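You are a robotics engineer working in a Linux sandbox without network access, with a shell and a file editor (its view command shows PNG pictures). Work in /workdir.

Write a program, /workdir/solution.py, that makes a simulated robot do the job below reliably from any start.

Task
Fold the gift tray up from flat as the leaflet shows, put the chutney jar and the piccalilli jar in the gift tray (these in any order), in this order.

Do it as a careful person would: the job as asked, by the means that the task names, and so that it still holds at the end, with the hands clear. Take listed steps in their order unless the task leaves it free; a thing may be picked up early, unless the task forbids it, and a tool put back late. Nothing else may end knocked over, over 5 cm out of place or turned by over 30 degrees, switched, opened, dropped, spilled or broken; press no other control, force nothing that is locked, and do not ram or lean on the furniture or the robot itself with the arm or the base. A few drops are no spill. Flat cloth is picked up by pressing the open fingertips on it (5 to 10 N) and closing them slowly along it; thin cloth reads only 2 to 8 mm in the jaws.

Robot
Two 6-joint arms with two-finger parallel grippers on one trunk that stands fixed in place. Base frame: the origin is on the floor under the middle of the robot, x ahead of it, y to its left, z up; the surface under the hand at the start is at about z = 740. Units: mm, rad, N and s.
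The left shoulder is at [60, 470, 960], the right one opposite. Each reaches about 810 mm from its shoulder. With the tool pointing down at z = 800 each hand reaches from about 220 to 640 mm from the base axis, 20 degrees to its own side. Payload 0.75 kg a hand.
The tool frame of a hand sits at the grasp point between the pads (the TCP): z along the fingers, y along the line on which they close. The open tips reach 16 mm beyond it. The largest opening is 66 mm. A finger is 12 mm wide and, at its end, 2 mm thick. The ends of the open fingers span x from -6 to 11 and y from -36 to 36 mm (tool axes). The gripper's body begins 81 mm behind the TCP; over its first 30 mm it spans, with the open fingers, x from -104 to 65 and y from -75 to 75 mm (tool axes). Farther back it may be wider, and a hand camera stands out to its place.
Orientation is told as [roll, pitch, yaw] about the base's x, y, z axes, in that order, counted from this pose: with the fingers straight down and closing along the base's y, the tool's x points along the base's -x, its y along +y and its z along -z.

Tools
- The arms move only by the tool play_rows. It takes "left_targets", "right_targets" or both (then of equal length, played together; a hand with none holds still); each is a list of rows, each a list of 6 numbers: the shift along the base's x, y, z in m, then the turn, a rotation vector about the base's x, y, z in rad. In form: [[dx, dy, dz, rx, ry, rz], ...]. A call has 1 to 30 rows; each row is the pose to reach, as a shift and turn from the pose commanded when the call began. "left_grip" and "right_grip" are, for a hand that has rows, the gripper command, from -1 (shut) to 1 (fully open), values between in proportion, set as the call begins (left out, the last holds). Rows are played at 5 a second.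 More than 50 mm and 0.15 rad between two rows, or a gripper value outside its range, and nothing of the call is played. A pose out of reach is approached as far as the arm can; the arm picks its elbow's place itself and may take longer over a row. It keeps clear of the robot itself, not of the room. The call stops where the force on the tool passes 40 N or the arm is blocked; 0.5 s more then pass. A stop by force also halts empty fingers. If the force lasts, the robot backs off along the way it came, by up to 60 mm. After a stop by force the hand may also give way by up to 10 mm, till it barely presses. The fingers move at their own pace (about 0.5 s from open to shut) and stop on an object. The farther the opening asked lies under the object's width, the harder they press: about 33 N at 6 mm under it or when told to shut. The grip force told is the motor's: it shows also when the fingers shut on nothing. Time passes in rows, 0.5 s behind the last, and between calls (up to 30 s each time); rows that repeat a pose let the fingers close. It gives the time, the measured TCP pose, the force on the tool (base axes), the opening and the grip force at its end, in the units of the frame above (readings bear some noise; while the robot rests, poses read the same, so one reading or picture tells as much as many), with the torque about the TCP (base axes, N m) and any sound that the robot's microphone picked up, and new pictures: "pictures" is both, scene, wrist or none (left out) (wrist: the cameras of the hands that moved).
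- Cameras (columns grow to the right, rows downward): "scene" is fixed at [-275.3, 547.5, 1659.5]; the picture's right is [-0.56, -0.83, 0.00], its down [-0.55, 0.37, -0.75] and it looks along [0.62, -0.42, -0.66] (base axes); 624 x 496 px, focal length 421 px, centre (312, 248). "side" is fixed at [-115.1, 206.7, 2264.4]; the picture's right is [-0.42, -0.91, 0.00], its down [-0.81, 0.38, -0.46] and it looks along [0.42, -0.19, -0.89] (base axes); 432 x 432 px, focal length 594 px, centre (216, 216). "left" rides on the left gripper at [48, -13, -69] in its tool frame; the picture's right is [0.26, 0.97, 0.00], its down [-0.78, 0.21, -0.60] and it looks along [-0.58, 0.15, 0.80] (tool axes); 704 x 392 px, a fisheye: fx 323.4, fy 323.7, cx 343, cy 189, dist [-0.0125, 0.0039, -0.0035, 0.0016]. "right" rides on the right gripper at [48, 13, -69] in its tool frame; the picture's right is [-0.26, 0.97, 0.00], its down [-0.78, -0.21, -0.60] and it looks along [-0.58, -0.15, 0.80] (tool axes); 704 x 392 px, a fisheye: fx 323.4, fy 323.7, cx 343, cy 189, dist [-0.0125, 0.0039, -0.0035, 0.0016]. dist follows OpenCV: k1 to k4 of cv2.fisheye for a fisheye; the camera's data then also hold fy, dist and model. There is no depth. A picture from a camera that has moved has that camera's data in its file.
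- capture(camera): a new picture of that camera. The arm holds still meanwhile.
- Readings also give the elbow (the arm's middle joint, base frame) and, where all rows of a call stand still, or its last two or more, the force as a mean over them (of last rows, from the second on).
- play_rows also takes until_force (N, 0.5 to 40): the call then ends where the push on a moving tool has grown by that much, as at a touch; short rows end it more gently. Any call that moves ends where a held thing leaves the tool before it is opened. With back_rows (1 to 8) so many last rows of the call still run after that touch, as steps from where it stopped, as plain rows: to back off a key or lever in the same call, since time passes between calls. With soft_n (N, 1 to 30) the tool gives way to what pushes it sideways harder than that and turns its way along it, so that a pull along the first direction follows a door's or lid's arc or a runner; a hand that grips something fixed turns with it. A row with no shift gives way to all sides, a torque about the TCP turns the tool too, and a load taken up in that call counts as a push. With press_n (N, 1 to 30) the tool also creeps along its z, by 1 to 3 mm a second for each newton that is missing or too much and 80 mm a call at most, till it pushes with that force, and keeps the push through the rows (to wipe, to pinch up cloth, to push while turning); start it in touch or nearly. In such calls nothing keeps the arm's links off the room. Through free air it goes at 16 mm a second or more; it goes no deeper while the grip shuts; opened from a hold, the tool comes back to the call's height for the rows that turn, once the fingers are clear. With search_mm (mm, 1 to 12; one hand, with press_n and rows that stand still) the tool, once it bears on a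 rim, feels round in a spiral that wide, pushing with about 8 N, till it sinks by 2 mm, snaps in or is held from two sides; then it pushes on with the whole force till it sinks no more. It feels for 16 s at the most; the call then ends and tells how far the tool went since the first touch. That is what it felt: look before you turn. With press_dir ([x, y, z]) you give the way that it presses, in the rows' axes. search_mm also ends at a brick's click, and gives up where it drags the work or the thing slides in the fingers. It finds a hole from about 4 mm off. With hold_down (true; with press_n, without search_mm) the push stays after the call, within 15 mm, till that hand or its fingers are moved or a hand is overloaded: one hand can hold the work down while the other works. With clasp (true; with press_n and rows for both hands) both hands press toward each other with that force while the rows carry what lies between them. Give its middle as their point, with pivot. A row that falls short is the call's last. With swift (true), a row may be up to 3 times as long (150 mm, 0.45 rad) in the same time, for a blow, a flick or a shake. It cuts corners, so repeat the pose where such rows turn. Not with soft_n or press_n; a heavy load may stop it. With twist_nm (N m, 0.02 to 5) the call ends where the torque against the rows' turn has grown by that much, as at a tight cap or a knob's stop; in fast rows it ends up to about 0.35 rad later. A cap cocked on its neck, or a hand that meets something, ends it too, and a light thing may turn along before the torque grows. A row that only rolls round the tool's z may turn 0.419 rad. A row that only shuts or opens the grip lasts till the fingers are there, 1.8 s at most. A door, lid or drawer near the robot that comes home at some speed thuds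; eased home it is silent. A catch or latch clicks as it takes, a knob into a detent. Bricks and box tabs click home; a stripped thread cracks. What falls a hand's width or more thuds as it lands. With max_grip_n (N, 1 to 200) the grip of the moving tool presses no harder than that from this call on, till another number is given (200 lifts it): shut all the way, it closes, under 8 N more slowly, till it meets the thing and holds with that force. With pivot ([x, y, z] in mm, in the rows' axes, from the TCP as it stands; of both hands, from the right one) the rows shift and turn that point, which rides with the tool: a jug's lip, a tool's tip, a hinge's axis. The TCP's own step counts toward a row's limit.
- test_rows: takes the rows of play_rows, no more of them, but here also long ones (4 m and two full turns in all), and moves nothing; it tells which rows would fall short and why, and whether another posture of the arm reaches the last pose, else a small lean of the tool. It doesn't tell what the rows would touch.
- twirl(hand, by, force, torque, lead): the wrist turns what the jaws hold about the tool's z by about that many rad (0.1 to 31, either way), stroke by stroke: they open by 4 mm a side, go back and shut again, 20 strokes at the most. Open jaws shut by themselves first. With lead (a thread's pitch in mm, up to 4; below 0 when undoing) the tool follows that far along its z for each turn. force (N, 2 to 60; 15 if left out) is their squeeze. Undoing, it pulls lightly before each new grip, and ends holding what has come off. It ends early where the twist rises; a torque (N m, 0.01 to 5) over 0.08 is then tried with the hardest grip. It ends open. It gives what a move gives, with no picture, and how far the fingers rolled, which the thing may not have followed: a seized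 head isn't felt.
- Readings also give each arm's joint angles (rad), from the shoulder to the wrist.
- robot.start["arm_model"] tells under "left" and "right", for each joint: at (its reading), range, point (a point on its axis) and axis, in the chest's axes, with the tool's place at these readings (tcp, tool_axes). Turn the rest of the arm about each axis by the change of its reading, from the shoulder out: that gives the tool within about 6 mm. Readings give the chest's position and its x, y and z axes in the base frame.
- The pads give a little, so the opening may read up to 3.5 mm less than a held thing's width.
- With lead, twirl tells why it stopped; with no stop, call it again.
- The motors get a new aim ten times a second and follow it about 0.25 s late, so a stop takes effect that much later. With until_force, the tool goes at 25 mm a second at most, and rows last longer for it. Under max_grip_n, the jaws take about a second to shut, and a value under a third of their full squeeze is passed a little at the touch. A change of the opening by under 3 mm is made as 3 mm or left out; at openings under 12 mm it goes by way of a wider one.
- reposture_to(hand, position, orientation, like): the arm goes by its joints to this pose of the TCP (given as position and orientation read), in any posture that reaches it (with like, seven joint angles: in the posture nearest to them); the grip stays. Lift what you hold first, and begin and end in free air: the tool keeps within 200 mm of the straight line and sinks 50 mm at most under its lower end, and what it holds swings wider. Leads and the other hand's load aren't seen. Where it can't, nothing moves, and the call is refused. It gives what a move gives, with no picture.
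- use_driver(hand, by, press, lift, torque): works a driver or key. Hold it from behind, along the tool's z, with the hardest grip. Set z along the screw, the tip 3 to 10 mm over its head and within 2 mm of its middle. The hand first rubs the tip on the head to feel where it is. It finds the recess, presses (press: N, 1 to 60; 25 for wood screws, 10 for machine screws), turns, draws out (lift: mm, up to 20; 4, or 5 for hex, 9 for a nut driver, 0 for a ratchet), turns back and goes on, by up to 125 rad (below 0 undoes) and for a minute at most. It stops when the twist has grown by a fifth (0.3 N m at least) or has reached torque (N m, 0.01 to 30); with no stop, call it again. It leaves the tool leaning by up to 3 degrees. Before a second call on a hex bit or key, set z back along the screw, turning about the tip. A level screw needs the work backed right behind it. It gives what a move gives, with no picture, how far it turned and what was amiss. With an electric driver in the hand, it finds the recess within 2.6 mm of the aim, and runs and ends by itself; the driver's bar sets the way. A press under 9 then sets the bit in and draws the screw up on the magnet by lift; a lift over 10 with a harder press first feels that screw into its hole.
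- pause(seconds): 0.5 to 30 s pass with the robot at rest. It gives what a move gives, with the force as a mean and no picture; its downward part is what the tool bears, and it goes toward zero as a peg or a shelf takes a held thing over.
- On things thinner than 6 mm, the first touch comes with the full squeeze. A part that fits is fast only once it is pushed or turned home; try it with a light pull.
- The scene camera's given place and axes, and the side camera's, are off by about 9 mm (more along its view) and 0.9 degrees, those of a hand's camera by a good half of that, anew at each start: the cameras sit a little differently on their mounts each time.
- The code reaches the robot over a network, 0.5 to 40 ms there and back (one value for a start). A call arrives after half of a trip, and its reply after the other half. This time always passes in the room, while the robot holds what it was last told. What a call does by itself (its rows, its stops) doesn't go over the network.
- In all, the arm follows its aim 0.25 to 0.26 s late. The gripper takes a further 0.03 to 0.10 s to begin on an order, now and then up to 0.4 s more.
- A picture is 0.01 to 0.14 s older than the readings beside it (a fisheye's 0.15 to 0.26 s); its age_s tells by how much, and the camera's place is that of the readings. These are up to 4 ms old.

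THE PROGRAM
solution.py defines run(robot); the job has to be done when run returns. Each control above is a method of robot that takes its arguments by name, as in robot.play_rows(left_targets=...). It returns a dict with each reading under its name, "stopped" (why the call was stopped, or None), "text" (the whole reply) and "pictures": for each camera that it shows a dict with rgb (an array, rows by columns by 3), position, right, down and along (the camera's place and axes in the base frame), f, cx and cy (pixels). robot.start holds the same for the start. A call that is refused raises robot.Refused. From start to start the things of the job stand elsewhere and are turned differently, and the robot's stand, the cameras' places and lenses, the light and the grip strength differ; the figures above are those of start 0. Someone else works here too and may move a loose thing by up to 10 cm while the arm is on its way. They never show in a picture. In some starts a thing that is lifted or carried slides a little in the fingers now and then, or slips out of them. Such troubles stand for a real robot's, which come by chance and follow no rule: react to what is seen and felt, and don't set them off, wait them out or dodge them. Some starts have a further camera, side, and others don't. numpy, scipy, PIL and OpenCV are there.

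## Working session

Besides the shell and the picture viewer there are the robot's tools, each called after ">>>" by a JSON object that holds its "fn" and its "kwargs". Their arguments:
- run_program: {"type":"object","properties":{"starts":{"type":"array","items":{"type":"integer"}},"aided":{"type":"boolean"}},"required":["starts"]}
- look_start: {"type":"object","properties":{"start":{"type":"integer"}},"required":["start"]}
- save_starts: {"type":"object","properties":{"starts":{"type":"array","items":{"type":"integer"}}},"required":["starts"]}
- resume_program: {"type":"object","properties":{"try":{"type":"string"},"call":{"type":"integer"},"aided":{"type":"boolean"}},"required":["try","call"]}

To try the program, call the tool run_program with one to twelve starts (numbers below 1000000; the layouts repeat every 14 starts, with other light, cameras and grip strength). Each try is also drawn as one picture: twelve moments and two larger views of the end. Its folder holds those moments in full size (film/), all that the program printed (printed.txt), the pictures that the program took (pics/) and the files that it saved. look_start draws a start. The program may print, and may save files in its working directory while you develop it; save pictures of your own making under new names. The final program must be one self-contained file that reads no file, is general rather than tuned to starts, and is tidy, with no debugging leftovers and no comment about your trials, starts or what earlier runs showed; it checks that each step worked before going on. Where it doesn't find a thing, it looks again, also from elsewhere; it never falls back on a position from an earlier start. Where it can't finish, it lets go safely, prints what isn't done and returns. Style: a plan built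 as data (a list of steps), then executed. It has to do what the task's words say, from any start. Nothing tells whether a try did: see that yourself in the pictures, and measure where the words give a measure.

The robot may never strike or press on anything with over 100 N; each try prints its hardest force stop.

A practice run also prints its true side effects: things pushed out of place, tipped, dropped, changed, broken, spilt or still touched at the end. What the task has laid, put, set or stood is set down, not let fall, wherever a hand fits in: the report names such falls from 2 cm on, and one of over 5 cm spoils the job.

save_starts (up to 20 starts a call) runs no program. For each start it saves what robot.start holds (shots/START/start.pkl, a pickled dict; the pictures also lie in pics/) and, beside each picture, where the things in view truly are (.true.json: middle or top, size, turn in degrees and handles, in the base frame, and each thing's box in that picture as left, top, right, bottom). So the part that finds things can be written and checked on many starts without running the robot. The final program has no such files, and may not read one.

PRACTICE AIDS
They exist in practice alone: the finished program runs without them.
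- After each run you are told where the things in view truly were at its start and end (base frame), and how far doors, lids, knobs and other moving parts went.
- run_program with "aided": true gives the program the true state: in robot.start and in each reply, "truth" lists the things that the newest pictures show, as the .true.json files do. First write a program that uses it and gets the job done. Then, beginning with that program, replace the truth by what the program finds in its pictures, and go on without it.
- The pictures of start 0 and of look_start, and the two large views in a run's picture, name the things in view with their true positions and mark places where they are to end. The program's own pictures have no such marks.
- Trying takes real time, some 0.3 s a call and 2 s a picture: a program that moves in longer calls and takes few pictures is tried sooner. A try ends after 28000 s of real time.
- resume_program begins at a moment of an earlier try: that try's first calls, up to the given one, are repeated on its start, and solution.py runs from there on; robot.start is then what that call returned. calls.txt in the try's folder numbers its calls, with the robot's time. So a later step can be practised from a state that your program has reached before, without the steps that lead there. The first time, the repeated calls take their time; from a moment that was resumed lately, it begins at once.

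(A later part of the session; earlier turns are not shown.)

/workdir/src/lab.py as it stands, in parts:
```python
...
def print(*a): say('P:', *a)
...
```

```bash
cd /workdir; cat src/d_rig.py src/e_job.py src/h_plan.py
```

```text
# ----------------------------------------------------------------------------
# Moving and looking. Poses given to the rig are true ones: it makes up for the
# offsets of the joint readings, the joints' friction and the arm's droop.
# ----------------------------------------------------------------------------

OPEN = 66.0
FULL_GRIP = 200
ROW_LIMITS = 48, 0.145  # mm and rad
JOINT_SLACK = vec(2.7, 11.5, 7, 2, 3, 0) / 1000  # how far each joint trails its aim


class Trouble(Exception):
    """Something did not go as planned."""


class Slipped(Trouble):
    """What a hand held has left it."""


class Arm:
    def __init__(self, hand, reply):
        self.hand = hand
        self.offsets = np.zeros(6)  # true joint angles less the readings
        self.droop = vec(-4, 0, -2.5)  # outward, sideways, up
        self.sag = np.radians([0, 1.3, 0])  # and the turn about these ways
        self.mount = None
        self.restart(reply)
        if np.linalg.norm(rotvec(self.command[:3, :3])) < 0.06:  # it has sagged from a level command
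            self.command = pose(self.command[:3, 3])

    def restart(self, reply):
        """After a stop the robot's command is the pose that it reads."""
        self.command = read_pose(reply, self.hand)
        self.joints, self.lag = joints_for(self.hand, self.command), np.zeros(6)

    def aim(self):
        return chain(self.hand, self.joints + self.offsets)[0]

    def true_pose(self, reply):
        return chain(self.hand, joints_for(self.hand, read_pose(reply, self.hand)) + self.offsets)[0]

    def lead(self, target):
        """The next command, such that the hand comes to the target."""
        joints = joints_for(self.hand, target) - self.offsets
        self.lag = np.clip(self.lag + 5 * (joints - self.joints), -JOINT_SLACK, JOINT_SLACK)
        self.joints = joints
        ahead, waist = chain(self.hand, joints + self.lag)[0], turn([0, 0, joints[0]])
        return pose(ahead[:3, 3] - waist @ self.droop, turn(-waist @ self.sag) @ ahead[:3, :3])

    def learn_droop(self, reply):
        reached, meant = read_pose(reply, self.hand), chain(self.hand, self.joints)[0]
        waist = turn([0, 0, self.joints[0]])
        self.droop = self.droop + 0.7 * np.clip(waist.T @ (reached - meant)[:3, 3], -6, 6)
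        self.sag = self.sag + 0.7 * np.clip(waist.T @ rotvec(reached[:3, :3] @ meant[:3, :3].T), -0.03, 0.03)


def row_count(start, end, pace, spin=0.13):
    angle = np.linalg.norm(rotvec(end[:3, :3] @ start[:3, :3].T))
    return int(np.ceil(max(np.linalg.norm(end[:3, 3] - start[:3, 3]) / pace, angle / spin, 1e-3)))


def straight(start, end, count):
    spin = rotvec(end[:3, :3] @ start[:3, :3].T)
    return [pose(start[:3, 3] + (end[:3, 3] - start[:3, 3]) * share, turn(spin * share) @ start[:3, :3])
            for share in np.arange(1, count + 1) / count]


def in_step(paths, *limits):
    """Cuts {hand: [start, poses...]} into rows within the limits, such that the hands pass their poses together."""
    rows = {hand: path[:1] for hand, path in paths.items()}
    for index in range(1, max(map(len, paths.values()))):
        goals = {hand: path[min(index, len(path) - 1)] for hand, path in paths.items()}
        count = max(row_count(rows[hand][-1], goals[hand], *limits) for hand in paths)
        for hand in paths:
            rows[hand] += straight(rows[hand][-1], goals[hand], count)
    return {hand: path[1:] for hand, path in rows.items()}


def swing(hand, start, end):
    """Poses from start to end on which the joints turn evenly and the hand's height does too."""
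    first, last = joints_for(hand, start), joints_for(hand, end)
    count = int(np.ceil(np.abs(last - first).max() / 0.04)) + 1
    fine = []
    for share in np.arange(1, count + 1) / count:
        here = chain(hand, first + (last - first) * share)[0]
        fine.append(pose(start[:3, 3] + (end[:3, 3] - start[:3, 3]) * share, here[:3, :3]))
    kept = [start]
    for here, following in zip(fine, fine[1:]):
        if row_count(kept[-1], following, 28) > 1:
            kept.append(here)
    return kept[1:] + [end]


class Rig:
    def __init__(self, robot):
        self.robot, self.reply = robot, robot.start
        self.arms = {hand: Arm(hand, self.reply) for hand in HANDS}
        self.clicks = 0

    def note(self, reply):
        self.reply = reply
        self.clicks += str(reply.get("heard")).count("click")

    def now(self, hand):
        return self.arms[hand].true_pose(self.reply)

    def aim(self, hand):
        return self.arms[hand].aim()

    def opening(self, hand):
        return self.reply[hand + "_gripper_width"]

    def move(self, paths, pace=28, rest=1, grip=None, pictures=None, **options):
        """Plays {hand: [poses]} together at `pace` mm a row, then `rest` still rows.

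        grip is {hand: opening in mm}. A move that is stopped raises Trouble.
        """
        aims = in_step({hand: [self.aim(hand), *path] for hand, path in paths.items()}, pace)
        for hand, rows in aims.items():
            if min(reach_margin(hand, row) for row in rows) < min(0, reach_margin(hand, self.aim(hand)) - 2):
                raise Trouble(f"the {hand} hand cannot reach there")
        commands = in_step({hand: [self.arms[hand].command, *map(self.arms[hand].lead, rows + rows[-1:] * rest)]
                            for hand, rows in aims.items()}, *ROW_LIMITS)
        options.update({hand + "_grip": 2 * opening / OPEN - 1 for hand, opening in (grip or {}).items()})
        total = len(commands[hand])
        for first in range(0, total, 30):
            if pictures and first + 30 >= total:
                options["pictures"] = pictures
            self.play({hand: rows[first:first + 30] for hand, rows in commands.items()}, **options)

    def play(self, commands, **options):
        for hand, rows in commands.items():
            begin = self.arms[hand].command
            options[hand + "_targets"] = [[*((row[:3, 3] - begin[:3, 3]) / 1000).tolist(),
                                           *rotvec(row[:3, :3] @ begin[:3, :3].T).tolist()] for row in rows]
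        self.note(self.robot.play_rows(**options))
        for hand, rows in commands.items():
            self.arms[hand].command = rows[-1]
        stop = self.reply["stopped"] or ("out of reach" if "out of reach" in self.reply["text"] else None)
        if stop:
            for arm in self.arms.values():
                arm.restart(self.reply)
            raise (Slipped if "left the tool" in stop else Trouble)(stop)

    def travel(self, goals, **options):
        """Takes hands through free air to {hand: pose or [poses]}."""
        paths = {}
        for hand, goal in goals.items():
            stations = [self.aim(hand)] + (goal if isinstance(goal, list) else [goal])
            paths[hand] = [row for leg in zip(stations, stations[1:]) for row in swing(hand, *leg)]
        self.move(paths, **options)
        for hand in goals:
            self.arms[hand].learn_droop(self.reply)

    def grip(self, hand, opening, force=FULL_GRIP, rest=2):
        self.move({hand: [self.aim(hand)]}, grip={hand: opening}, max_grip_n=force, rest=rest)
        return self.opening(hand)

    def rise(self, hands, height=75):
        """Takes the push off the hands, and lifts them straight up."""
        self.move({hand: [shifted(self.now(hand), 0, 0, z) for z in (0, 15, height)] for hand in hands},
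                  pace=20, rest=0)

    def wait(self, seconds):
        self.note(self.robot.pause(seconds=seconds))

    def view(self, hand):
        """A picture of that hand's camera, placed where it truly is, with the grippers masked."""
        arm = self.arms[hand]
        pictures = self.reply.get("pictures") or {}
        view = View(pictures.get(hand) or self.robot.capture(camera=hand)["pictures"][hand])
        given = inverse(read_pose(self.reply, hand)) @ view.pose
        if arm.mount is None:
            arm.mount = calibrate_mount(view, given, self.opening(hand))
        view.mount = given if arm.mount is None else arm.mount
        view.pose = self.now(hand) @ view.mount
        for which in HANDS:
            parts = [on_finger(part, side, self.opening(which))
                     for part in (FINGER_BLADE, FINGER_HEEL) for side in (1, -1)]
            if which != hand:
                parts += [np.array(list(product(*box.T))) for box in BODY_BOXES]
            for part in parts:
                view.cover(carry(inverse(view.pose) @ self.now(which), part), 3)
        return view


def solve_offsets(sightings, card):
    """The joint offsets of both arms, the card's pose, and how ill they fit, from sightings of the still card.

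    A sighting is (hand, joint readings, the card in the hand frame, its covariance).
    """
    spread = np.tile(np.radians([1.2, 1.2, 1.5, 3.5, 3.5, 3.5]), 2)
    roughness = np.diag(np.concatenate([[0.7] * 3, np.radians([0.3] * 3)]) ** 2)

    def misses(values):
        offsets = dict(zip(HANDS, (values[:12] * spread).reshape(2, 6)))
        place, result = on_table(*values[12:]), [values[:12]]
        for hand, joints, seen, covariance in sightings:
            here = chain(hand, joints + offsets[hand])[0]
            miss = unnudge(inverse(here @ seen) @ place)
            result.append(np.linalg.solve(np.linalg.cholesky(covariance + roughness), miss))
            result.append((here[:3, 3] - chain(hand, joints)[0][:3, 3]) / 12)
        return np.concatenate(result)

    first = np.concatenate([np.zeros(12), card[:2, 3], [heading(card)]])
    values = least_squares(misses, least_squares(misses, first).x, loss="soft_l1", f_scale=2).x
    return (dict(zip(HANDS, (values[:12] * spread).reshape(2, 6))), on_table(*values[12:]),
            np.sqrt(np.mean(misses(values) ** 2)))


# ----------------------------------------------------------------------------
# What is known of the tray and the jars, and looking at the tray
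# ----------------------------------------------------------------------------

BOTH_OPEN = dict.fromkeys(HANDS, OPEN)

# Where the hands go to look at the tray, one after another till it is found: x, y to the hand's side, z, yaw.
LOOKOUTS = ((375, 165, 905, -65), (400, 200, 950, -50), (400, 230, 1020, -90), (290, 170, 1000, -25))

# Further looks at the flat blank, to bring each joint into play: shift from the blank, z, yaw, tilt, roll.
STANCES = ((-10, 130, 850, -60, 15, 0), (0, 110, 835, -85, 40, 0), (-40, 115, 835, -90, 45, 90))


def mirrored(hand, x, y, z, yaw, tilt=0):
    """A pose given for the left hand, or its mirror image for the right one."""
    return pose((x, y * SIDE[hand], z), about_z(yaw * SIDE[hand]) @ about_y(-tilt))


class Job:
    def __init__(self, robot):
        self.rig = Rig(robot)
        self.card, self.angles = None, dict(FLAT)
        self.shift = 5.0  # how far the card may have moved since it was last seen
        self.doubts = {}  # how far creases may be off their angles
        self.tabs_home = {1: 0, -1: 0}
        # The tilt that has one fingertip on the card and the other on the table.
        self.lean = {(hand, kind): tilt for hand in HANDS for kind, tilt in (("wall", 2.1), ("flap", 1.6))}
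        self.jars = []  # their places
        self.unseen = set()  # the jars that were not seen since they were last handled

    def expect(self, angles, spread):
        self.angles.update(angles)
        self.doubts.update(dict.fromkeys(angles, spread))

    def look(self, hands):
        """Matches the card to those hands' pictures. Returns whether it was seen."""
        views = [self.rig.view(hand) for hand in hands]
        card, angles = match_roughly(views, self.card, self.angles, self.doubts, self.shift)
        free = {**{name: 2.5 for name in CREASES if abs(angles[name]) > 3}, **self.doubts}
        fit = Fit(views, card, angles, free, 4.0)
        if fit.count < (80 if len(views) > 1 else 20) or fit.share < 0.6:
            return False
        self.card, self.angles, self.shift = fit.card, fit.angles, 5.0
        self.doubts = {name: doubt for name, doubt in fit.doubt.items() if doubt > 3}
        for ear in [name for name in self.doubts if name[0] == "ear" and len(views) > 1]:
            angle = ear_angle(views, fit.cards, fit.angles, ear)
            if angle is not None:
                self.angles[ear] = angle
                del self.doubts[ear]
        return True

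    def check(self, hand):
        """A last look before that hand sets to work."""
        if not self.look([hand]):
            raise Trouble("the tray is not as it was last seen")

    def find(self, hands):
        """Looks for the tray in those hands' pictures, ever farther from where it was."""
        for self.shift in (min(self.shift, 25.0), 40.0, 90.0):
            if self.look(hands):
                return True
        return False

    def inspect(self):
        """Looks at the tray with both hands; where it is not found, from elsewhere."""
        for lookout in LOOKOUTS:
            self.rig.travel({hand: mirrored(hand, *lookout) for hand in HANDS},
                            grip=BOTH_OPEN, max_grip_n=FULL_GRIP, pictures="wrist")
            if self.find(HANDS):
                return
            self.doubts = {name: 2 * self.doubts.get(name, 5) for name in CREASES if abs(self.angles[name]) > 3}
        raise Trouble("the tray is not in sight")


def survey(job):
    """Finds the flat blank and, from several looks at it, the offsets of the arms' joint readings."""
    rig = job.rig
    for lookout in LOOKOUTS[1:]:
        rig.travel({hand: mirrored(hand, *lookout) for hand in HANDS}, grip=BOTH_OPEN, pictures="wrist")
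        card, match = search_blank([rig.view(hand) for hand in HANDS])
        if match > 0.45:
            break
    else:
        raise Trouble("the flat tray is not in sight")
    x, y = np.clip(card[:2, 3], (380, -50), (420, 50))
    sightings = []
    for stance in (None, *STANCES):
        if stance:
            dx, dy, z, yaw, tilt, roll = stance
            rig.travel({hand: shifted(mirrored(hand, dx, dy, z, yaw, tilt), x, y, 0) @ pose(rotation=about_z(roll * s))
                        for hand, s in SIDE.items()}, pictures="wrist")
        for hand in HANDS:
            fit = Fit([rig.view(hand)], card, FLAT, {}, 0.01, (25, 25, 15, 4, 4, 6), (40, 25, 15, 8, 5, 3, 2))
            if fit.count >= 50 and fit.share > 0.7:
                sightings.append((hand, joints_for(hand, read_pose(rig.reply, hand)),
                                  inverse(rig.now(hand)) @ fit.cards[0], fit.covariance))
        offsets, card, misfit = solve_offsets(sightings, card)
        for hand in HANDS:
            rig.arms[hand].offsets = offsets[hand]
    if misfit > 1.5 or any(sum(sighting[0] == hand for sighting in sightings) < 3 for hand in HANDS):
        raise Trouble("the looks at the flat tray do not agree")
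    job.card = card


# ----------------------------------------------------------------------------
# The plan
# ----------------------------------------------------------------------------

# A step's action is repeated, `tries` times at most, till `done` holds. Both get the job and
# the step's `given` values. With a `place`, the tray is first brought back there if it has strayed.
Step = namedtuple("Step", "title action done given place tries", defaults=((), None, 3))


def for_both_hands(title, action, done, *given, **more):
    return [Step(f"{title} on the {hand}", action, done, (hand, *given), **more) for hand in ("right", "left")]


def for_both_jars(title, action, done, **more):
    return [Step(title.format(name), action, done, (number,), **more) for number, name in enumerate(("left", "right"))]


PLAN = [
    Step("find the flat tray", survey, lambda job: job.card is not None),
    Step("find the jars", find_jars, lambda job: len(job.jars) == 2, tries=2),
    *for_both_jars("clear the {} jar out of the way", park_jar, jar_is_handy, tries=4),
    *[step for hand, place in WALL_PLACE.items() for step in (
        Step(f"turn a long wall to the {hand} hand", bring_tray, in_place, (place,), tries=7),
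        Step(f"lift the edge of the long wall on the {hand}", crack_crease, edge_lifted, (hand, "wall"), place, 10),
        Step(f"raise the long wall on the {hand}", raise_wall, wall_stands, (hand,), place))],
    Step("turn the tray's ends to the hands", bring_tray, in_place, (ENDS_PLACE,), tries=4),
    *for_both_hands("lift the edge of the flap", crack_crease, edge_lifted, "flap", place=ENDS_PLACE, tries=8),
    *for_both_hands("fold in the ears", fold_ears, lambda job, hand: not open_ears(job, hand), place=ENDS_PLACE),
    Step("square the long walls", square_walls, lambda job, hand: walls_square(job), ("left",), ENDS_PLACE),
    *for_both_hands("lift the end", lift_end, end_lifted, place=ENDS_PLACE),
    *for_both_hands("roll over and lock the end", close_end, end_closed, place=ENDS_PLACE),
    *for_both_jars("put the {} jar in the tray", pack_jar, jar_in_tray, place=ENDS_PLACE, tries=4),
]


def way_out(hand, here):
    """Back along the fingers and up; where the arm is too short for that, the hand comes upright meanwhile."""
    tilt = rotvec(here[:3, :3] @ about_z(-heading(here)))
    for share in (0, 0.3, 0.6, 1):
        back = pose(here[:3, 3], turn(-share * tilt) @ here[:3, :3]) @ pose((0, 0, 40))
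        way = [back, shifted(back, 0, 0, max(0, TABLE + 130 - back[2, 3]))]
        if min(reach_margin(hand, at) for at in way) > 3:
            break
    return way


def let_go(job):
    """Eases the jaws of each hand that is down at the work, and draws it back."""
    rig = job.rig
    for _, hand in product(range(3), HANDS):
        if rig.now(hand)[2, 3] < TABLE + 115:
            with suppress(Trouble):
                rig.move({hand: [shifted(rig.now(hand), 0, 0, 2)]})
                rig.grip(hand, min(rig.opening(hand) + 10, OPEN))
                rig.move({hand: way_out(hand, rig.now(hand))}, pace=15, rest=0)


def attempt(job, action, *given):
    """Tries an action once, then looks at the tray."""
    try:
        action(job, *given)
    except Trouble as trouble:
        print(f"  {trouble}")
        let_go(job)
    if job.card is not None:
        job.inspect()


def carry_out(job, step):
    for _ in range(step.tries):
        if step.done(job, *step.given):
            return True
        print(step.title)
        for _ in range(3):
            if step.place and not in_place(job, step.place, 22, 12):
                attempt(job, bring_tray, step.place)
        attempt(job, step.action, *step.given)
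    return step.done(job, *step.given)


def run(robot):
    job, left = Job(robot), list(PLAN)
    try:
        while left and carry_out(job, left[0]):
            left.pop(0)
    except (Trouble, robot.Refused) as trouble:
        print(f"  {trouble}")
        with suppress(robot.Refused):
            let_go(job)
    print("Not done: " + "; ".join(step.title for step in left) if left else "The tray is folded and holds both jars.")
```

```bash
cd /workdir; ls runs/037_start111/pics | grep png | tail -24; cat tools/mont.py; cat tools/mk.sh; cat tools/st.py; cat src/lab.py
```

```text
155_right.png
171_left.png
171_right.png
173_left.png
189_left.png
189_right.png
194_left.png
202_left.png
202_right.png
207_right.png
213_left.png
213_right.png
218_left.png
224_left.png
224_right.png
228_right.png
253_left.png
253_right.png
257_right.png
281_left.png
281_right.png
286_right.png
310_left.png
310_right.png
import sys
from PIL import Image, ImageDraw
# usage: mont.py out cols scale [crop=l,t,r,b] files...
out,cols,sc=sys.argv[1],int(sys.argv[2]),float(sys.argv[3]); fs=sys.argv[4:]; crop=None
if fs[0].startswith('crop='): crop=tuple(map(int,fs.pop(0)[5:].split(',')))
ims=[Image.open(f).convert('RGB') for f in fs]
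if crop: ims=[i.crop(crop) for i in ims]
ims=[i.resize((int(i.width*sc),int(i.height*sc)),Image.LANCZOS) for i in ims]
w=max(i.width for i in ims);h=max(i.height for i in ims)
M=Image.new('RGB',(w*cols,h*((len(ims)+cols-1)//cols)))
for k,i in enumerate(ims):
    ImageDraw.Draw(i).text((3,3),fs[k].split('/')[-1],fill=(0,255,255)); M.paste(i,((k%cols)*w,(k//cols)*h))
M.save(out)
#!/bin/bash
# usage: mk.sh [exp/state.py] exp/eN.py   (development build)
cd /workdir; cat src/[a-k]_*.py src/lab.py "$@" > solution.py; python3 -m py_compile solution.py && echo built
# usage: st.py RUNDIR_PREFIX TAG  -> exp/state.py
import pickle,sys,glob,base64
d=glob.glob('/workdir/runs/%s*'%sys.argv[1]); assert len(d)==1,d; d=d[0]
L,M=pickle.load(open(d+'/log.pkl','rb')); m=[m for m in M if m[0]==sys.argv[2]][-1]
open('/workdir/exp/state.py','w').write('\nRESUME = %r\n'%((m[0],m[1],base64.b64encode(m[2]).decode()),)); print(d.replace('/workdir/',''),'call',m[1])

# ---- development harness (not part of the final program) ----
import pickle, base64, traceback, builtins, time as _time
np.set_printoptions(precision=1, suppress=True, linewidth=220)
Ry, Rz = about_y, about_z
LOG, MARKS, OUT = [], [], []
def say(*a): OUT.append(' '.join(str(x) for x in a))
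def print(*a): say('P:', *a)
class Spy:
    def __init__(s, robot, n): s.robot, s.n, s.start, s.Refused, s.job, s.T, s.fresh = robot, n, robot.start, robot.Refused, None, {}, {}
    def __getattr__(s, name):
        f = getattr(s.robot, name)
        def call(**kw):
            r = f(**kw); s.n += 1
            if name != 'capture': s.fresh = {}
            new = {t['name'].replace('gift tray ', ''): t for t in r.get('truth') or []} if r.get('pictures') else {}
            s.T.update(new); s.fresh.update(new)
            if r.get('heard'): say('   heard', s.n, r['heard'])
            keep = {k: v for k, v in r.items() if k != 'pictures'}
            keep['pictures'] = {c: {**p, 'rgb': cv2.imencode('.png', np.asarray(p['rgb']))[1]} for c, p in (r.get('pictures') or {}).items()}
            LOG.append(dict(n=s.n, name=name, kw=kw, r=keep, state=snapshot(s.job), line=len(OUT)))
            return r
        return call
def snapshot(job):
    return pickle.dumps(({k: v for k, v in job.__dict__.items() if k != 'rig'}, {h: a.__dict__ for h, a in job.rig.arms.items()},
                         {k: v for k, v in job.rig.reply.items() if k not in ('pictures', 'truth', 'arm_model')}))
def mark(job, tag):
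    MARKS.append((tag, job.rig.robot.n, snapshot(job))); say('##', tag, 'call', job.rig.robot.n, 't=%.0f' % job.rig.reply['time'])
_Job = Job
def Job(robot):
    R = globals().get('RESUME')
    spy = Spy(robot, R[1] if R else 0); job = _Job(spy); spy.job = job
    if R:
        a, b, c = pickle.loads(base64.b64decode(R[2])); job.__dict__.update(a); job.rig.reply = c
        for h in HANDS: job.rig.arms[h].__dict__.update(b[h])
    return job
SHORT = {'front wall': 'W-', 'back wall': 'W+', 'left front ear': 'e--', 'left back ear': 'e-+', 'right front ear': 'e+-', 'right back ear': 'e++',
         'left outer wall': 'E-', 'right outer wall': 'E+', 'left wall top': 'T-', 'right wall top': 'T+', 'left inner wall': 'F-', 'right inner wall': 'F+'}
def true_state(job):
    """truth in the job's frame: (card pose, angles)"""
    T = job.rig.robot.T; g = T['gift tray']; P = on_table(g['centre'][0], g['centre'][1], g['yaw'])
    if not hasattr(job, 'flip'):
        job.flip = 1 if abs(wrap(heading(job.card) - g['yaw'])) < 90 else -1
        job.bridge = job.card @ inverse(P @ pose((0, 0, 0), Rz(90 - 90 * job.flip)))
    sg = {'+': job.flip, '-': -job.flip}; kinds = {'W': 'wall', 'e': 'ear', 'E': 'end', 'T': 'top', 'F': 'flap'}
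    angles = {(kinds[k[0]], *[sg[c] for c in k[1:]]): T[n]['now'] for n, k in SHORT.items() if n in T}
    return job.bridge @ P @ pose((0, 0, 0), Rz(90 - 90 * job.flip)), angles
def short(n): return {'wall': 'W', 'ear': 'e', 'end': 'E', 'top': 'T', 'flap': 'F'}[n[0]] + ''.join('+' if v > 0 else '-' for v in n[1:])
def brief(angles, est=None):
    return ' '.join('%s=%.0f%s' % (short(n), a, '(%+.0f)' % (est[n] - a) if est and abs(est[n] - a) > 2.5 else '') for n, a in sorted(angles.items()) if abs(a) > 1.5 or est and abs(est[n] - a) > 2.5)
def peek(job, tag=''):
    spy = job.rig.robot; spy.capture(camera='scene')
    if 'gift tray' not in spy.T: return
    P, A = true_state(job)
    say('   T', spy.n, tag, P[:2, 3], '%.0f' % heading(P), brief(A)); return P, A
_look, _Fit, FITS = _Job.look, Fit, []
def Fit(*a, **k): FITS[:] = [_Fit(*a, **k)]; return FITS[0]
Fit._outline = _Fit._outline
def look(job, hands):
    ok = _look(job, hands); f = FITS[0]; spy = job.rig.robot; head = '   L%d %s %s %d %.2f' % (spy.n, ''.join(h[0] for h in hands), 'ok' if ok else 'FAIL', f.count, f.share)
    if 'gift tray' in spy.T:
        P, A = true_state(job); d = unnudge(inverse(P) @ f.card)[[0, 1, 5]] * (1, 1, 57.3)
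        say(head, '(%.0f %.0f %.0f)' % (*P[:2, 3], heading(P)), 'err', d, brief(A, job.angles) if len(hands) > 1 or not ok else '')
    else: say(head, '(%.0f %.0f %.0f)' % (*job.card[:2, 3], heading(job.card)), brief(job.angles) if len(hands) > 1 else '')
    return ok
_Job.look = look
_solve = solve_offsets
def solve_offsets(s, c):
    r = _solve(s, c); say('   offsets', len(s), 'misfit %.2f' % r[2]); return r
_find = find_lids
def find_lids(view, *a, **k):
    r = _find(view, *a, **k); J = [t['centre'] for n, t in SPY[0].fresh.items() if n.endswith(' jar')]
    say('   lids%d' % SPY[0].n, *['(%.0f %.0f %.2f%s)' % (*l, ''.join(' err %.0f %.0f' % (l[0] - c[0], l[1] - c[1]) for c in J if np.hypot(l[0] - c[0], l[1] - c[1]) < 30)) for l in r if l[2] > .25], 'true', *['%.0f,%.0f,%.0f' % tuple(c) for c in J]); return r
SPY = []
_carry_out = carry_out
def carry_out(job, step):
    SPY[:] = [job.rig.robot]; i = [s.title for s in PLAN].index(step.title); R = globals().get('RESUME')
    if R and i < int(R[0]): return True
    if i >= globals().get('STOP', 99): return False
    if i == 1: job.card is None or 'gift tray' not in job.rig.robot.T or true_state(job)
    mark(job, str(i)); return _carry_out(job, step)
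_run = run
def run(robot):
    try: _run(robot)
    except Exception: say(traceback.format_exc())
    finally:
        builtins.print(OUT[-1].strip().split('\n')[-1][:90])
        pickle.dump((LOG, MARKS), open('log.pkl', 'wb')); open('out.txt', 'w').write('\n'.join(OUT) + '\n')
def hand_gap(A, wa, B, wb):
    best = 1e9
    for (P, w, Q, v) in ((A, wa, B, wb), (B, wb, A, wa)):
        p = carry(inverse(Q), gripper_points(P, w))[:, None]
        best = min(best, np.linalg.norm(np.maximum(np.maximum(BODY_BOXES[:, 0] - p, p - BODY_BOXES[:, 1]), 0), axis=-1).min())
    return min(best, np.linalg.norm(gripper_points(A, wa)[-56:, None] - gripper_points(B, wb)[None, -56:], axis=-1).min())
_move = Rig.move
def _checked(self, paths, *a, **kw):
    n = max(map(len, paths.values())); w = {h: (kw.get('grip') or {}).get(h, self.opening(h)) for h in HANDS}
    at = lambda h, i: paths[h][min(i, len(paths[h]) - 1)] if h in paths else self.aim(h)
    g = min(hand_gap(at('left', i), w['left'], at('right', i), w['right']) for i in range(n))
    if g < 12: say('  !! hands %.0f mm apart in call' % g, self.robot.n + 1)
    return _move(self, paths, *a, **kw)
Rig.move = _checked
```

```bash
cd /workdir; P=runs/037_start111/pics; python3 tools/mont.py /tmp/m.png 2 1.2 $P/224_right.png $P/228_right.png $P/253_right.png $P/257_right.png $P/253_left.png $P/310_right.png
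```

```text
(no output)
```

View /tmp/m.png

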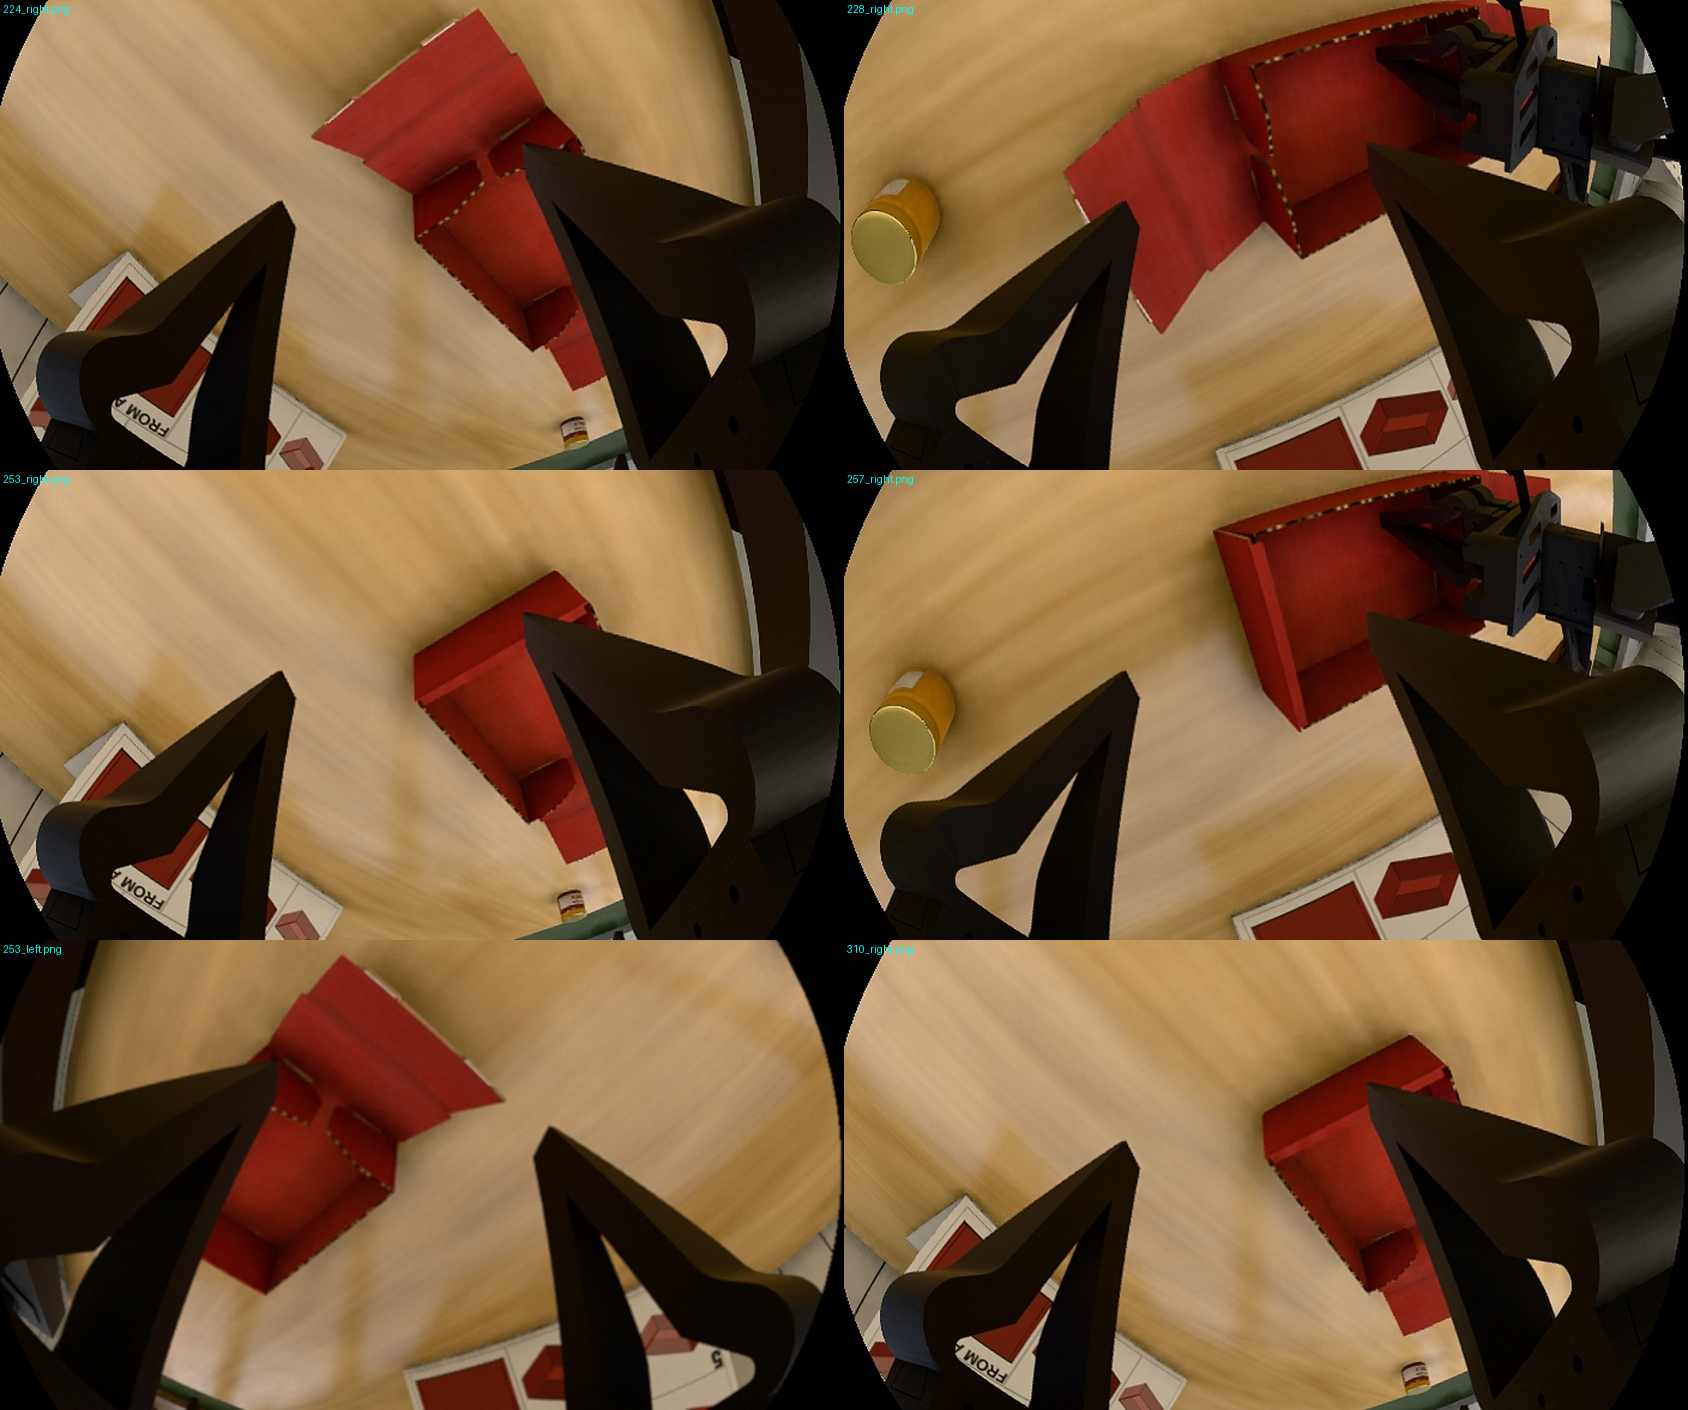

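```bash
cd /workdir; cat tools/ld.py | head -30; cat > tools/closings.py <<'E'
import sys,glob,pickle,re
import numpy as np
for d in sorted(sum([glob.glob('/workdir/runs/%s*'%p) for p in sys.argv[1:]],[])):
    try: L,M=pickle.load(open(d+'/log.pkl','rb'))
    except Exception: continue
    m={t:n for t,n,_ in M}
    for tag,nx,h in (('18','19','right'),('19','20','left')):
        if tag not in m: continue
        s=[]
        for e in L:
            if m[tag]<e['n']<=m.get(nx,1e9) and e['name']=='play_rows':
                kw,r=e['kw'],e['r']
                if kw.get('max_grip_n') in (5,9,14): s.append('G%d:%.1f'%(kw['max_grip_n'],r[h+'_gripper_width'])); last=1
                elif s and last: s.append('>%.1f F%.0f'%(r[h+'_gripper_width'],r[h+'_contact_force'][2])); last=0
                if r.get('heard'): s.append('['+str(r['heard']).replace('click','c')+']'); last=0
        print(d[-11:],h[0],' '.join(s))
E
python3 tools/closings.py 034 035 036
```

```text
import pickle,glob,sys,json,time
for f in sorted(glob.glob('/workdir/src/[a-k]_*.py')): exec(open(f).read())
np.set_printoptions(precision=1,suppress=True,linewidth=200)
def loadlog(prefix):
    d=glob.glob('/workdir/runs/%s'%prefix); assert len(d)==1,d
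    return pickle.load(open(d[0]+'/log.pkl','rb'))[0]
class FakeRobot:
    Refused=Exception
    def __init__(s,r): s.start=r
def jobat(L,n):
    """the job as it stood after call n (arms' calibration from the next entry)"""
    i=[e['n'] for e in L].index(n); e=L[i]; r=dict(e['r'])
    r['pictures']={c:{**p,'rgb':cv2.imdecode(p['rgb'],1)} for c,p in r['pictures'].items()}
    j=i
    while 'left_position' not in L[j]['r']: j-=1
    r={**L[j]['r'],**r}
    a,b,c=pickle.loads(e['state']); job=Job(FakeRobot(r)); job.__dict__.update(a)
    for h in HANDS: job.rig.arms[h].__dict__.update(b[h])
    return job
def wire(view,im,P,pts,col=(0,255,255),sc=1):
    for a,b in pts:
        q=carry(inverse(view.pose)@P,np.array(a)+(np.array(b,float)-a)*np.linspace(0,1,8)[:,None])
        if (q[:,2]>1).all(): cv2.polylines(im,[np.clip(((view.project(q)+.5)*sc-.5)*8,-1e5,1e5).astype(np.int32)],False,col,1,cv2.LINE_AA,3)
def boxedges(lo,hi):
    c=[(x,y,z) for x in(lo[0],hi[0]) for y in(lo[1],hi[1]) for z in(lo[2],hi[2])]
    return [(a,b) for a in c for b in c if a<b and sum(u!=v for u,v in zip(a,b))==1]
def pic(view,sc=1,gamma=1):
    im=(255*(view.rgb/255)**gamma).astype(np.uint8)
    return cv2.resize(im,None,fx=sc,fy=sc,interpolation=cv2.INTER_CUBIC)
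def drawcard(view,card,angles,fit=None,sc=1,im=None):
034_start43 r G5:5.9 >6.3 F8 [c, c]
034_start43 l G5:5.9 >6.3 F8 [c, c]
034_start44 r G5:5.9 >6.3 F7 [c, c]
034_start44 l G5:6.1 >6.3 F8 [c, c]
034_start46 r G5:6.0 >6.0 F8 [c, c]
034_start46 l G5:6.0 >6.2 F8 [c, c]
034_start48 r G5:6.1 >6.2 F9 [c, c]
034_start48 l G5:6.1 >6.2 F8 [c, c]
034_start49 r G5:5.8 >6.5 F9 [c, c]
034_start49 l G5:6.1 >6.5 F9 [c, c]
034_start51 r G5:5.9 >6.3 F9 [c, c]
034_start51 l G5:5.9 >6.3 F10 [c, c]
034_start53 r G5:6.1 >6.3 F9 [c, c]
034_start53 l G5:6.1 >6.3 F8 [c, c]
035_start42 r G5:6.2 >6.3 F6 [c, c]
035_start42 l G5:6.2 >6.2 F9 [c, c]
035_start58 r G5:5.9 >6.2 F9 [c, c]
035_start58 l G5:6.2 >6.2 F9 [c, c]
035_start59 r G5:6.0 >6.2 F7 [c, c]
035_start59 l G5:6.0 >6.2 F8 [c, c]
035_start61 r G5:6.1 >6.4 F8 [c, c]
035_start61 l G5:6.1 >6.1 F7 [c, c]
035_start64 r G5:6.0 >6.2 F8 [c, c]
035_start64 l G5:6.0 >6.2 F8 [c, c]
035_start68 r G5:5.9 >6.2 F9 [c, c]
035_start68 l G5:5.9 >6.2 F8 [c, c]
035_start69 r G5:5.8 >6.5 F10 [c, c]
035_start69 l G5:6.1 >6.5 F10 [c, c]
035_start74 r G5:6.1 >6.3 F9 [c, c]
035_start74 l G5:6.1 >6.3 F8 [c, c]
036_start75 r G5:6.0 >6.5 F9 [c, c]
036_start75 l G5:6.0 >6.2 F9 [c, c]
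036_start77 r G5:6.0 >6.3 F6 [c, c]
036_start77 l G5:6.2 >6.3 F7 [c, c]
036_start78 r G5:5.8 >6.1 F10 [c, c]
036_start78 l G5:6.1 >6.4 F9 [c, c]
036_start79 r G5:6.0 >6.2 F9 [c, c]
036_start79 l G5:6.0 >6.2 F9 [c, c]
036_start80 r G5:5.9 >6.2 F7 [c, c]
036_start80 l G5:5.9 >6.2 F6 [c, c]
036_start81 r G5:6.2 >6.2 F7 [c, c]
036_start81 l G5:6.0 >6.2 F7 [c, c]
036_start82 r G5:6.0 >6.2 F9 [c, c]
036_start82 l G5:6.0 >6.2 F10 [c, c]
036_start83 r G5:6.0 >6.2 F10 [c, c]
036_start83 l G5:6.0 >6.2 F9 [c, c]
036_start84 r G5:5.9 >6.2 F7 [c, c]
036_start84 l G5:5.9 >6.2 F7 [c, c]
036_start85 r G5:6.1 >6.3 F8 [c, c]
036_start85 l G5:6.1 >6.3 F8 [c, c]
036_start87 r G5:5.9 >6.3 F10 [c, c]
036_start87 l G5:5.9 >6.3 F11 [c, c]
```

```bash
cd /workdir; tools/mk.sh
```

```text
built
```

>>> {"fn": "run_program", "kwargs": {"starts": [111,106], "aided": true}}

```text
start 111: the program ran to its end; ended at 613 s after 252 calls; force stops 0; side effects: none; picture: runs/038_start111/film.png
truly, at the start (base frame, mm): gift tray middle [499.0, 17.0, 741.0], turned -71.0 degrees; chutney jar middle [514.0, 251.0, 762.0], turned -79.0 degrees; gift tray inside top [503.0, 18.0, 742.0], turned -71.0 degrees; piccalilli jar middle [313.0, -286.0, 762.0], turned -16.0 degrees; gift tray right front ear middle [458.0, -111.0, 741.0], turned to -0.0 degrees (shut 90.0, open 0.0); gift tray front wall middle [421.0, -9.0, 741.0], turned to -0.0 degrees (shut 90.0, open 0.0); gift tray right wall top middle [544.0, -116.0, 741.0], turned to -0.0 degrees (shut 90.0, open 0.0); gift tray right outer wall middle [535.0, -89.0, 741.0], turned to 0.0 degrees (shut 90.0, open 0.0); gift tray right inner wall middle [553.0, -142.0, 741.0], turned to -0.0 degrees (shut 90.0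, open 0.0); gift tray right back ear middle [610.0, -59.0, 741.0], turned to -0.0 degrees (shut 90.0, open 0.0); gift tray left front ear middle [388.0, 94.0, 741.0], turned to -0.0 degrees (shut 90.0, open 0.0); gift tray back wall middle [577.0, 43.0, 741.0], turned to -0.0 degrees (shut 90.0, open 0.0); gift tray left outer wall middle [463.0, 123.0, 741.0], turned to 0.0 degrees (shut 90.0, open 0.0); gift tray left wall top middle [454.0, 150.0, 741.0], turned to -0.0 degrees (shut 90.0, open 0.0); gift tray left inner wall middle [445.0, 176.0, 741.0], turned to -0.0 degrees (shut 90.0, open 0.0); gift tray left back ear middle [541.0, 145.0, 741.0], turned to 0.0 degrees (shut 90.0, open 0.0)
truly, at the end (base frame, mm): gift tray middle [382.0, -9.0, 741.0], turned 89.0 degrees; chutney jar middle [379.0, 24.0, 764.0], turned -164.0 degrees; gift tray inside top [378.0, -9.0, 742.0], turned 89.0 degrees; piccalilli jar middle [380.0, -44.0, 764.0], turned 36.0 degrees; gift tray left wall top middle [380.0, -93.0, 793.0], turned to 89.0 degrees (shut 90.0, open 0.0); gift tray right wall top middle [384.0, 74.0, 793.0], turned to 88.0 degrees (shut 90.0, open 0.0); gift tray left outer wall middle [380.0, -95.0, 767.0], turned to 89.5 degrees (shut 90.0, open 0.0); gift tray left inner wall middle [380.0, -91.0, 767.0], turned to 91.1 degrees (shut 90.0, open 0.0); gift tray left back ear middle [349.0, -92.0, 765.0], turned to 89.5 degrees (shut 90.0, open 0.0); gift tray left front ear middle [411.0, -94.0, 765.0], turned to 89.5 degrees (shut 90.0, open 0.0); gift tray right outer wall middle [384.0, 77.0, 767.0], turned to 89.5 degrees (shut 90.0, open 0.0); gift tray right inner wall middle [384.0, 72.0, 768.0], turned to 92.4 degrees (shut 90.0, open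 0.0); gift tray right back ear middle [352.0, 75.0, 765.0], turned to 89.5 degrees (shut 90.0, open 0.0); gift tray right front ear middle [415.0, 74.0, 765.0], turned to 89.5 degrees (shut 90.0, open 0.0); gift tray back wall middle [326.0, -8.0, 767.0], turned to 90.5 degrees (shut 90.0, open 0.0); gift tray front wall middle [438.0, -11.0, 767.0], turned to 90.5 degrees (shut 90.0, open 0.0)
truly, parts that move: gift tray right front ear turns from 90 (shut) to 0 (open) degrees: -0 at the start, -32.5 to 157.2 on the way, 89.5 at the end; gift tray front wall turns from 90 (shut) to 0 (open) degrees: -0 at the start, -0.1 to 150.9 on the way, 90.5 at the end; gift tray right wall top turns from 90 (shut) to 0 (open) degrees: -0 at the start, -0 to 103.1 on the way, 88 at the end; gift tray right outer wall turns from 90 (shut) to 0 (open) degrees: 0 at the start, -0.2 to 90.6 on the way, 89.5 at the end; gift tray right inner wall turns from 90 (shut) to 0 (open) degrees: -0 at the start, -0.1 to 109.4 on the way, 92.4 at the end; gift tray right back ear turns from 90 (shut) to 0 (open) degrees: -0 at the start, -32.8 to 161.7 on the way, 89.5 at the end; gift tray left front ear turns from 90 (shut) to 0 (open) degrees: -0 at the start, -32.5 to 157.4 on the way, 89.5 at the end; gift tray back wall turns from 90 (shut) to 0 (open) degrees: -0 at the start, -0 to 151 on the way, 90.5 at the end
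P: The tray is folded and holds both jars.

start 106: the program ran to its end; ended at 565 s after 236 calls; force stops 0; side effects: none; picture: runs/038_start106/film.png
truly, at the start (base frame, mm): gift tray middle [422.0, -53.0, 741.0], turned -137.0 degrees; chutney jar middle [514.0, 411.0, 762.0], turned -145.0 degrees; gift tray inside top [425.0, -56.0, 742.0], turned -137.0 degrees; piccalilli jar middle [378.0, -318.0, 762.0], turned 91.0 degrees; gift tray right front ear middle [288.0, -67.0, 741.0], turned to -0.0 degrees (shut 90.0, open 0.0); gift tray right wall top middle [319.0, -148.0, 741.0], turned to -0.0 degrees (shut 90.0, open 0.0); gift tray right inner wall middle [299.0, -167.0, 741.0], turned to -0.0 degrees (shut 90.0, open 0.0); gift tray right outer wall middle [340.0, -129.0, 741.0], turned to 0.0 degrees (shut 90.0, open 0.0); gift tray front wall middle [366.0, 7.0, 741.0], turned to -0.0 degrees (shut 90.0, open 0.0); gift tray right back ear middle [397.0, -185.0, 741.0], turned to -0.0 degrees (shut 90.0, open 0.0); gift tray left front ear middle [446.0, 79.0, 741.0], turned to -0.0 degrees (shut 90.0, open 0.0); gift tray back wall middle [478.0, -113.0, 741.0], turned to -0.0 degrees (shut 90.0, open 0.0); gift tray left outer wall middle [504.0, 23.0, 741.0], turned to 0.0 degrees (shut 90.0, open 0.0); gift tray left wall top middle [525.0, 42.0, 741.0], turned to -0.0 degrees (shut 90.0, open 0.0); gift tray left inner wall middle [545.0, 61.0, 741.0], turned to -0.0 degrees (shut 90.0, open 0.0); gift tray left back ear middle [556.0, -39.0, 741.0], turned to 0.0 degrees (shut 90.0, open 0.0)
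truly, at the end (base frame, mm): gift tray middle [375.0, -10.0, 741.0], turned 92.0 degrees; chutney jar middle [369.0, 22.0, 764.0], turned 133.0 degrees; gift tray inside top [371.0, -11.0, 742.0], turned 92.0 degrees; piccalilli jar middle [375.0, -44.0, 764.0], turned 174.0 degrees; gift tray left wall top middle [377.0, -94.0, 793.0], turned to 88.7 degrees (shut 90.0, open 0.0); gift tray right wall top middle [372.0, 73.0, 793.0], turned to 87.3 degrees (shut 90.0, open 0.0); gift tray left outer wall middle [378.0, -96.0, 767.0], turned to 89.5 degrees (shut 90.0, open 0.0); gift tray left inner wall middle [377.0, -92.0, 767.0], turned to 91.3 degrees (shut 90.0, open 0.0); gift tray left back ear middle [346.0, -95.0, 766.0], turned to 89.5 degrees (shut 90.0, open 0.0); gift tray left front ear middle [409.0, -93.0, 766.0], turned to 89.5 degrees (shut 90.0, open 0.0); gift tray right outer wall middle [372.0, 76.0, 767.0], turned to 89.5 degrees (shut 90.0, open 0.0); gift tray right inner wall middle [372.0, 71.0, 768.0], turned to 93.0 degrees (shut 90.0, open 0.0); gift tray right front ear middle [404.0, 74.0, 766.0], turned to 89.5 degrees (shut 90.0, open 0.0); gift tray right back ear middle [340.0, 72.0, 766.0], turned to 89.5 degrees (shut 90.0, open 0.0); gift tray back wall middle [318.0, -12.0, 767.0], turned to 89.1 degrees (shut 90.0, open 0.0); gift tray front wall middle [431.0, -9.0, 767.0], turned to 89.3 degrees (shut 90.0, open 0.0)
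truly, parts that move: gift tray right front ear turns from 90 (shut) to 0 (open) degrees: -0 at the start, -19 to 158.5 on the way, 89.5 at the end; gift tray right wall top turns from 90 (shut) to 0 (open) degrees: -0 at the start, -0 to 102.2 on the way, 87.3 at the end; gift tray right inner wall turns from 90 (shut) to 0 (open) degrees: -0 at the start, -0.3 to 107.3 on the way, 93 at the end; gift tray right outer wall turns from 90 (shut) to 0 (open) degrees: 0 at the start, -0.2 to 90.6 on the way, 89.5 at the end; gift tray front wall turns from 90 (shut) to 0 (open) degrees: -0 at the start, -0.1 to 145.8 on the way, 89.3 at the end; gift tray right back ear turns from 90 (shut) to 0 (open) degrees: -0 at the start, -22.5 to 158.2 on the way, 89.5 at the end; gift tray left front ear turns from 90 (shut) to 0 (open) degrees: -0 at the start, -19 to 157.3 on the way, 89.5 at the end; gift tray back wall turns from 90 (shut) to 0 (open) degrees: -0 at the start, -0 to 147 on the way, 89.1 at the end
P: The tray is folded and holds both jars.
```

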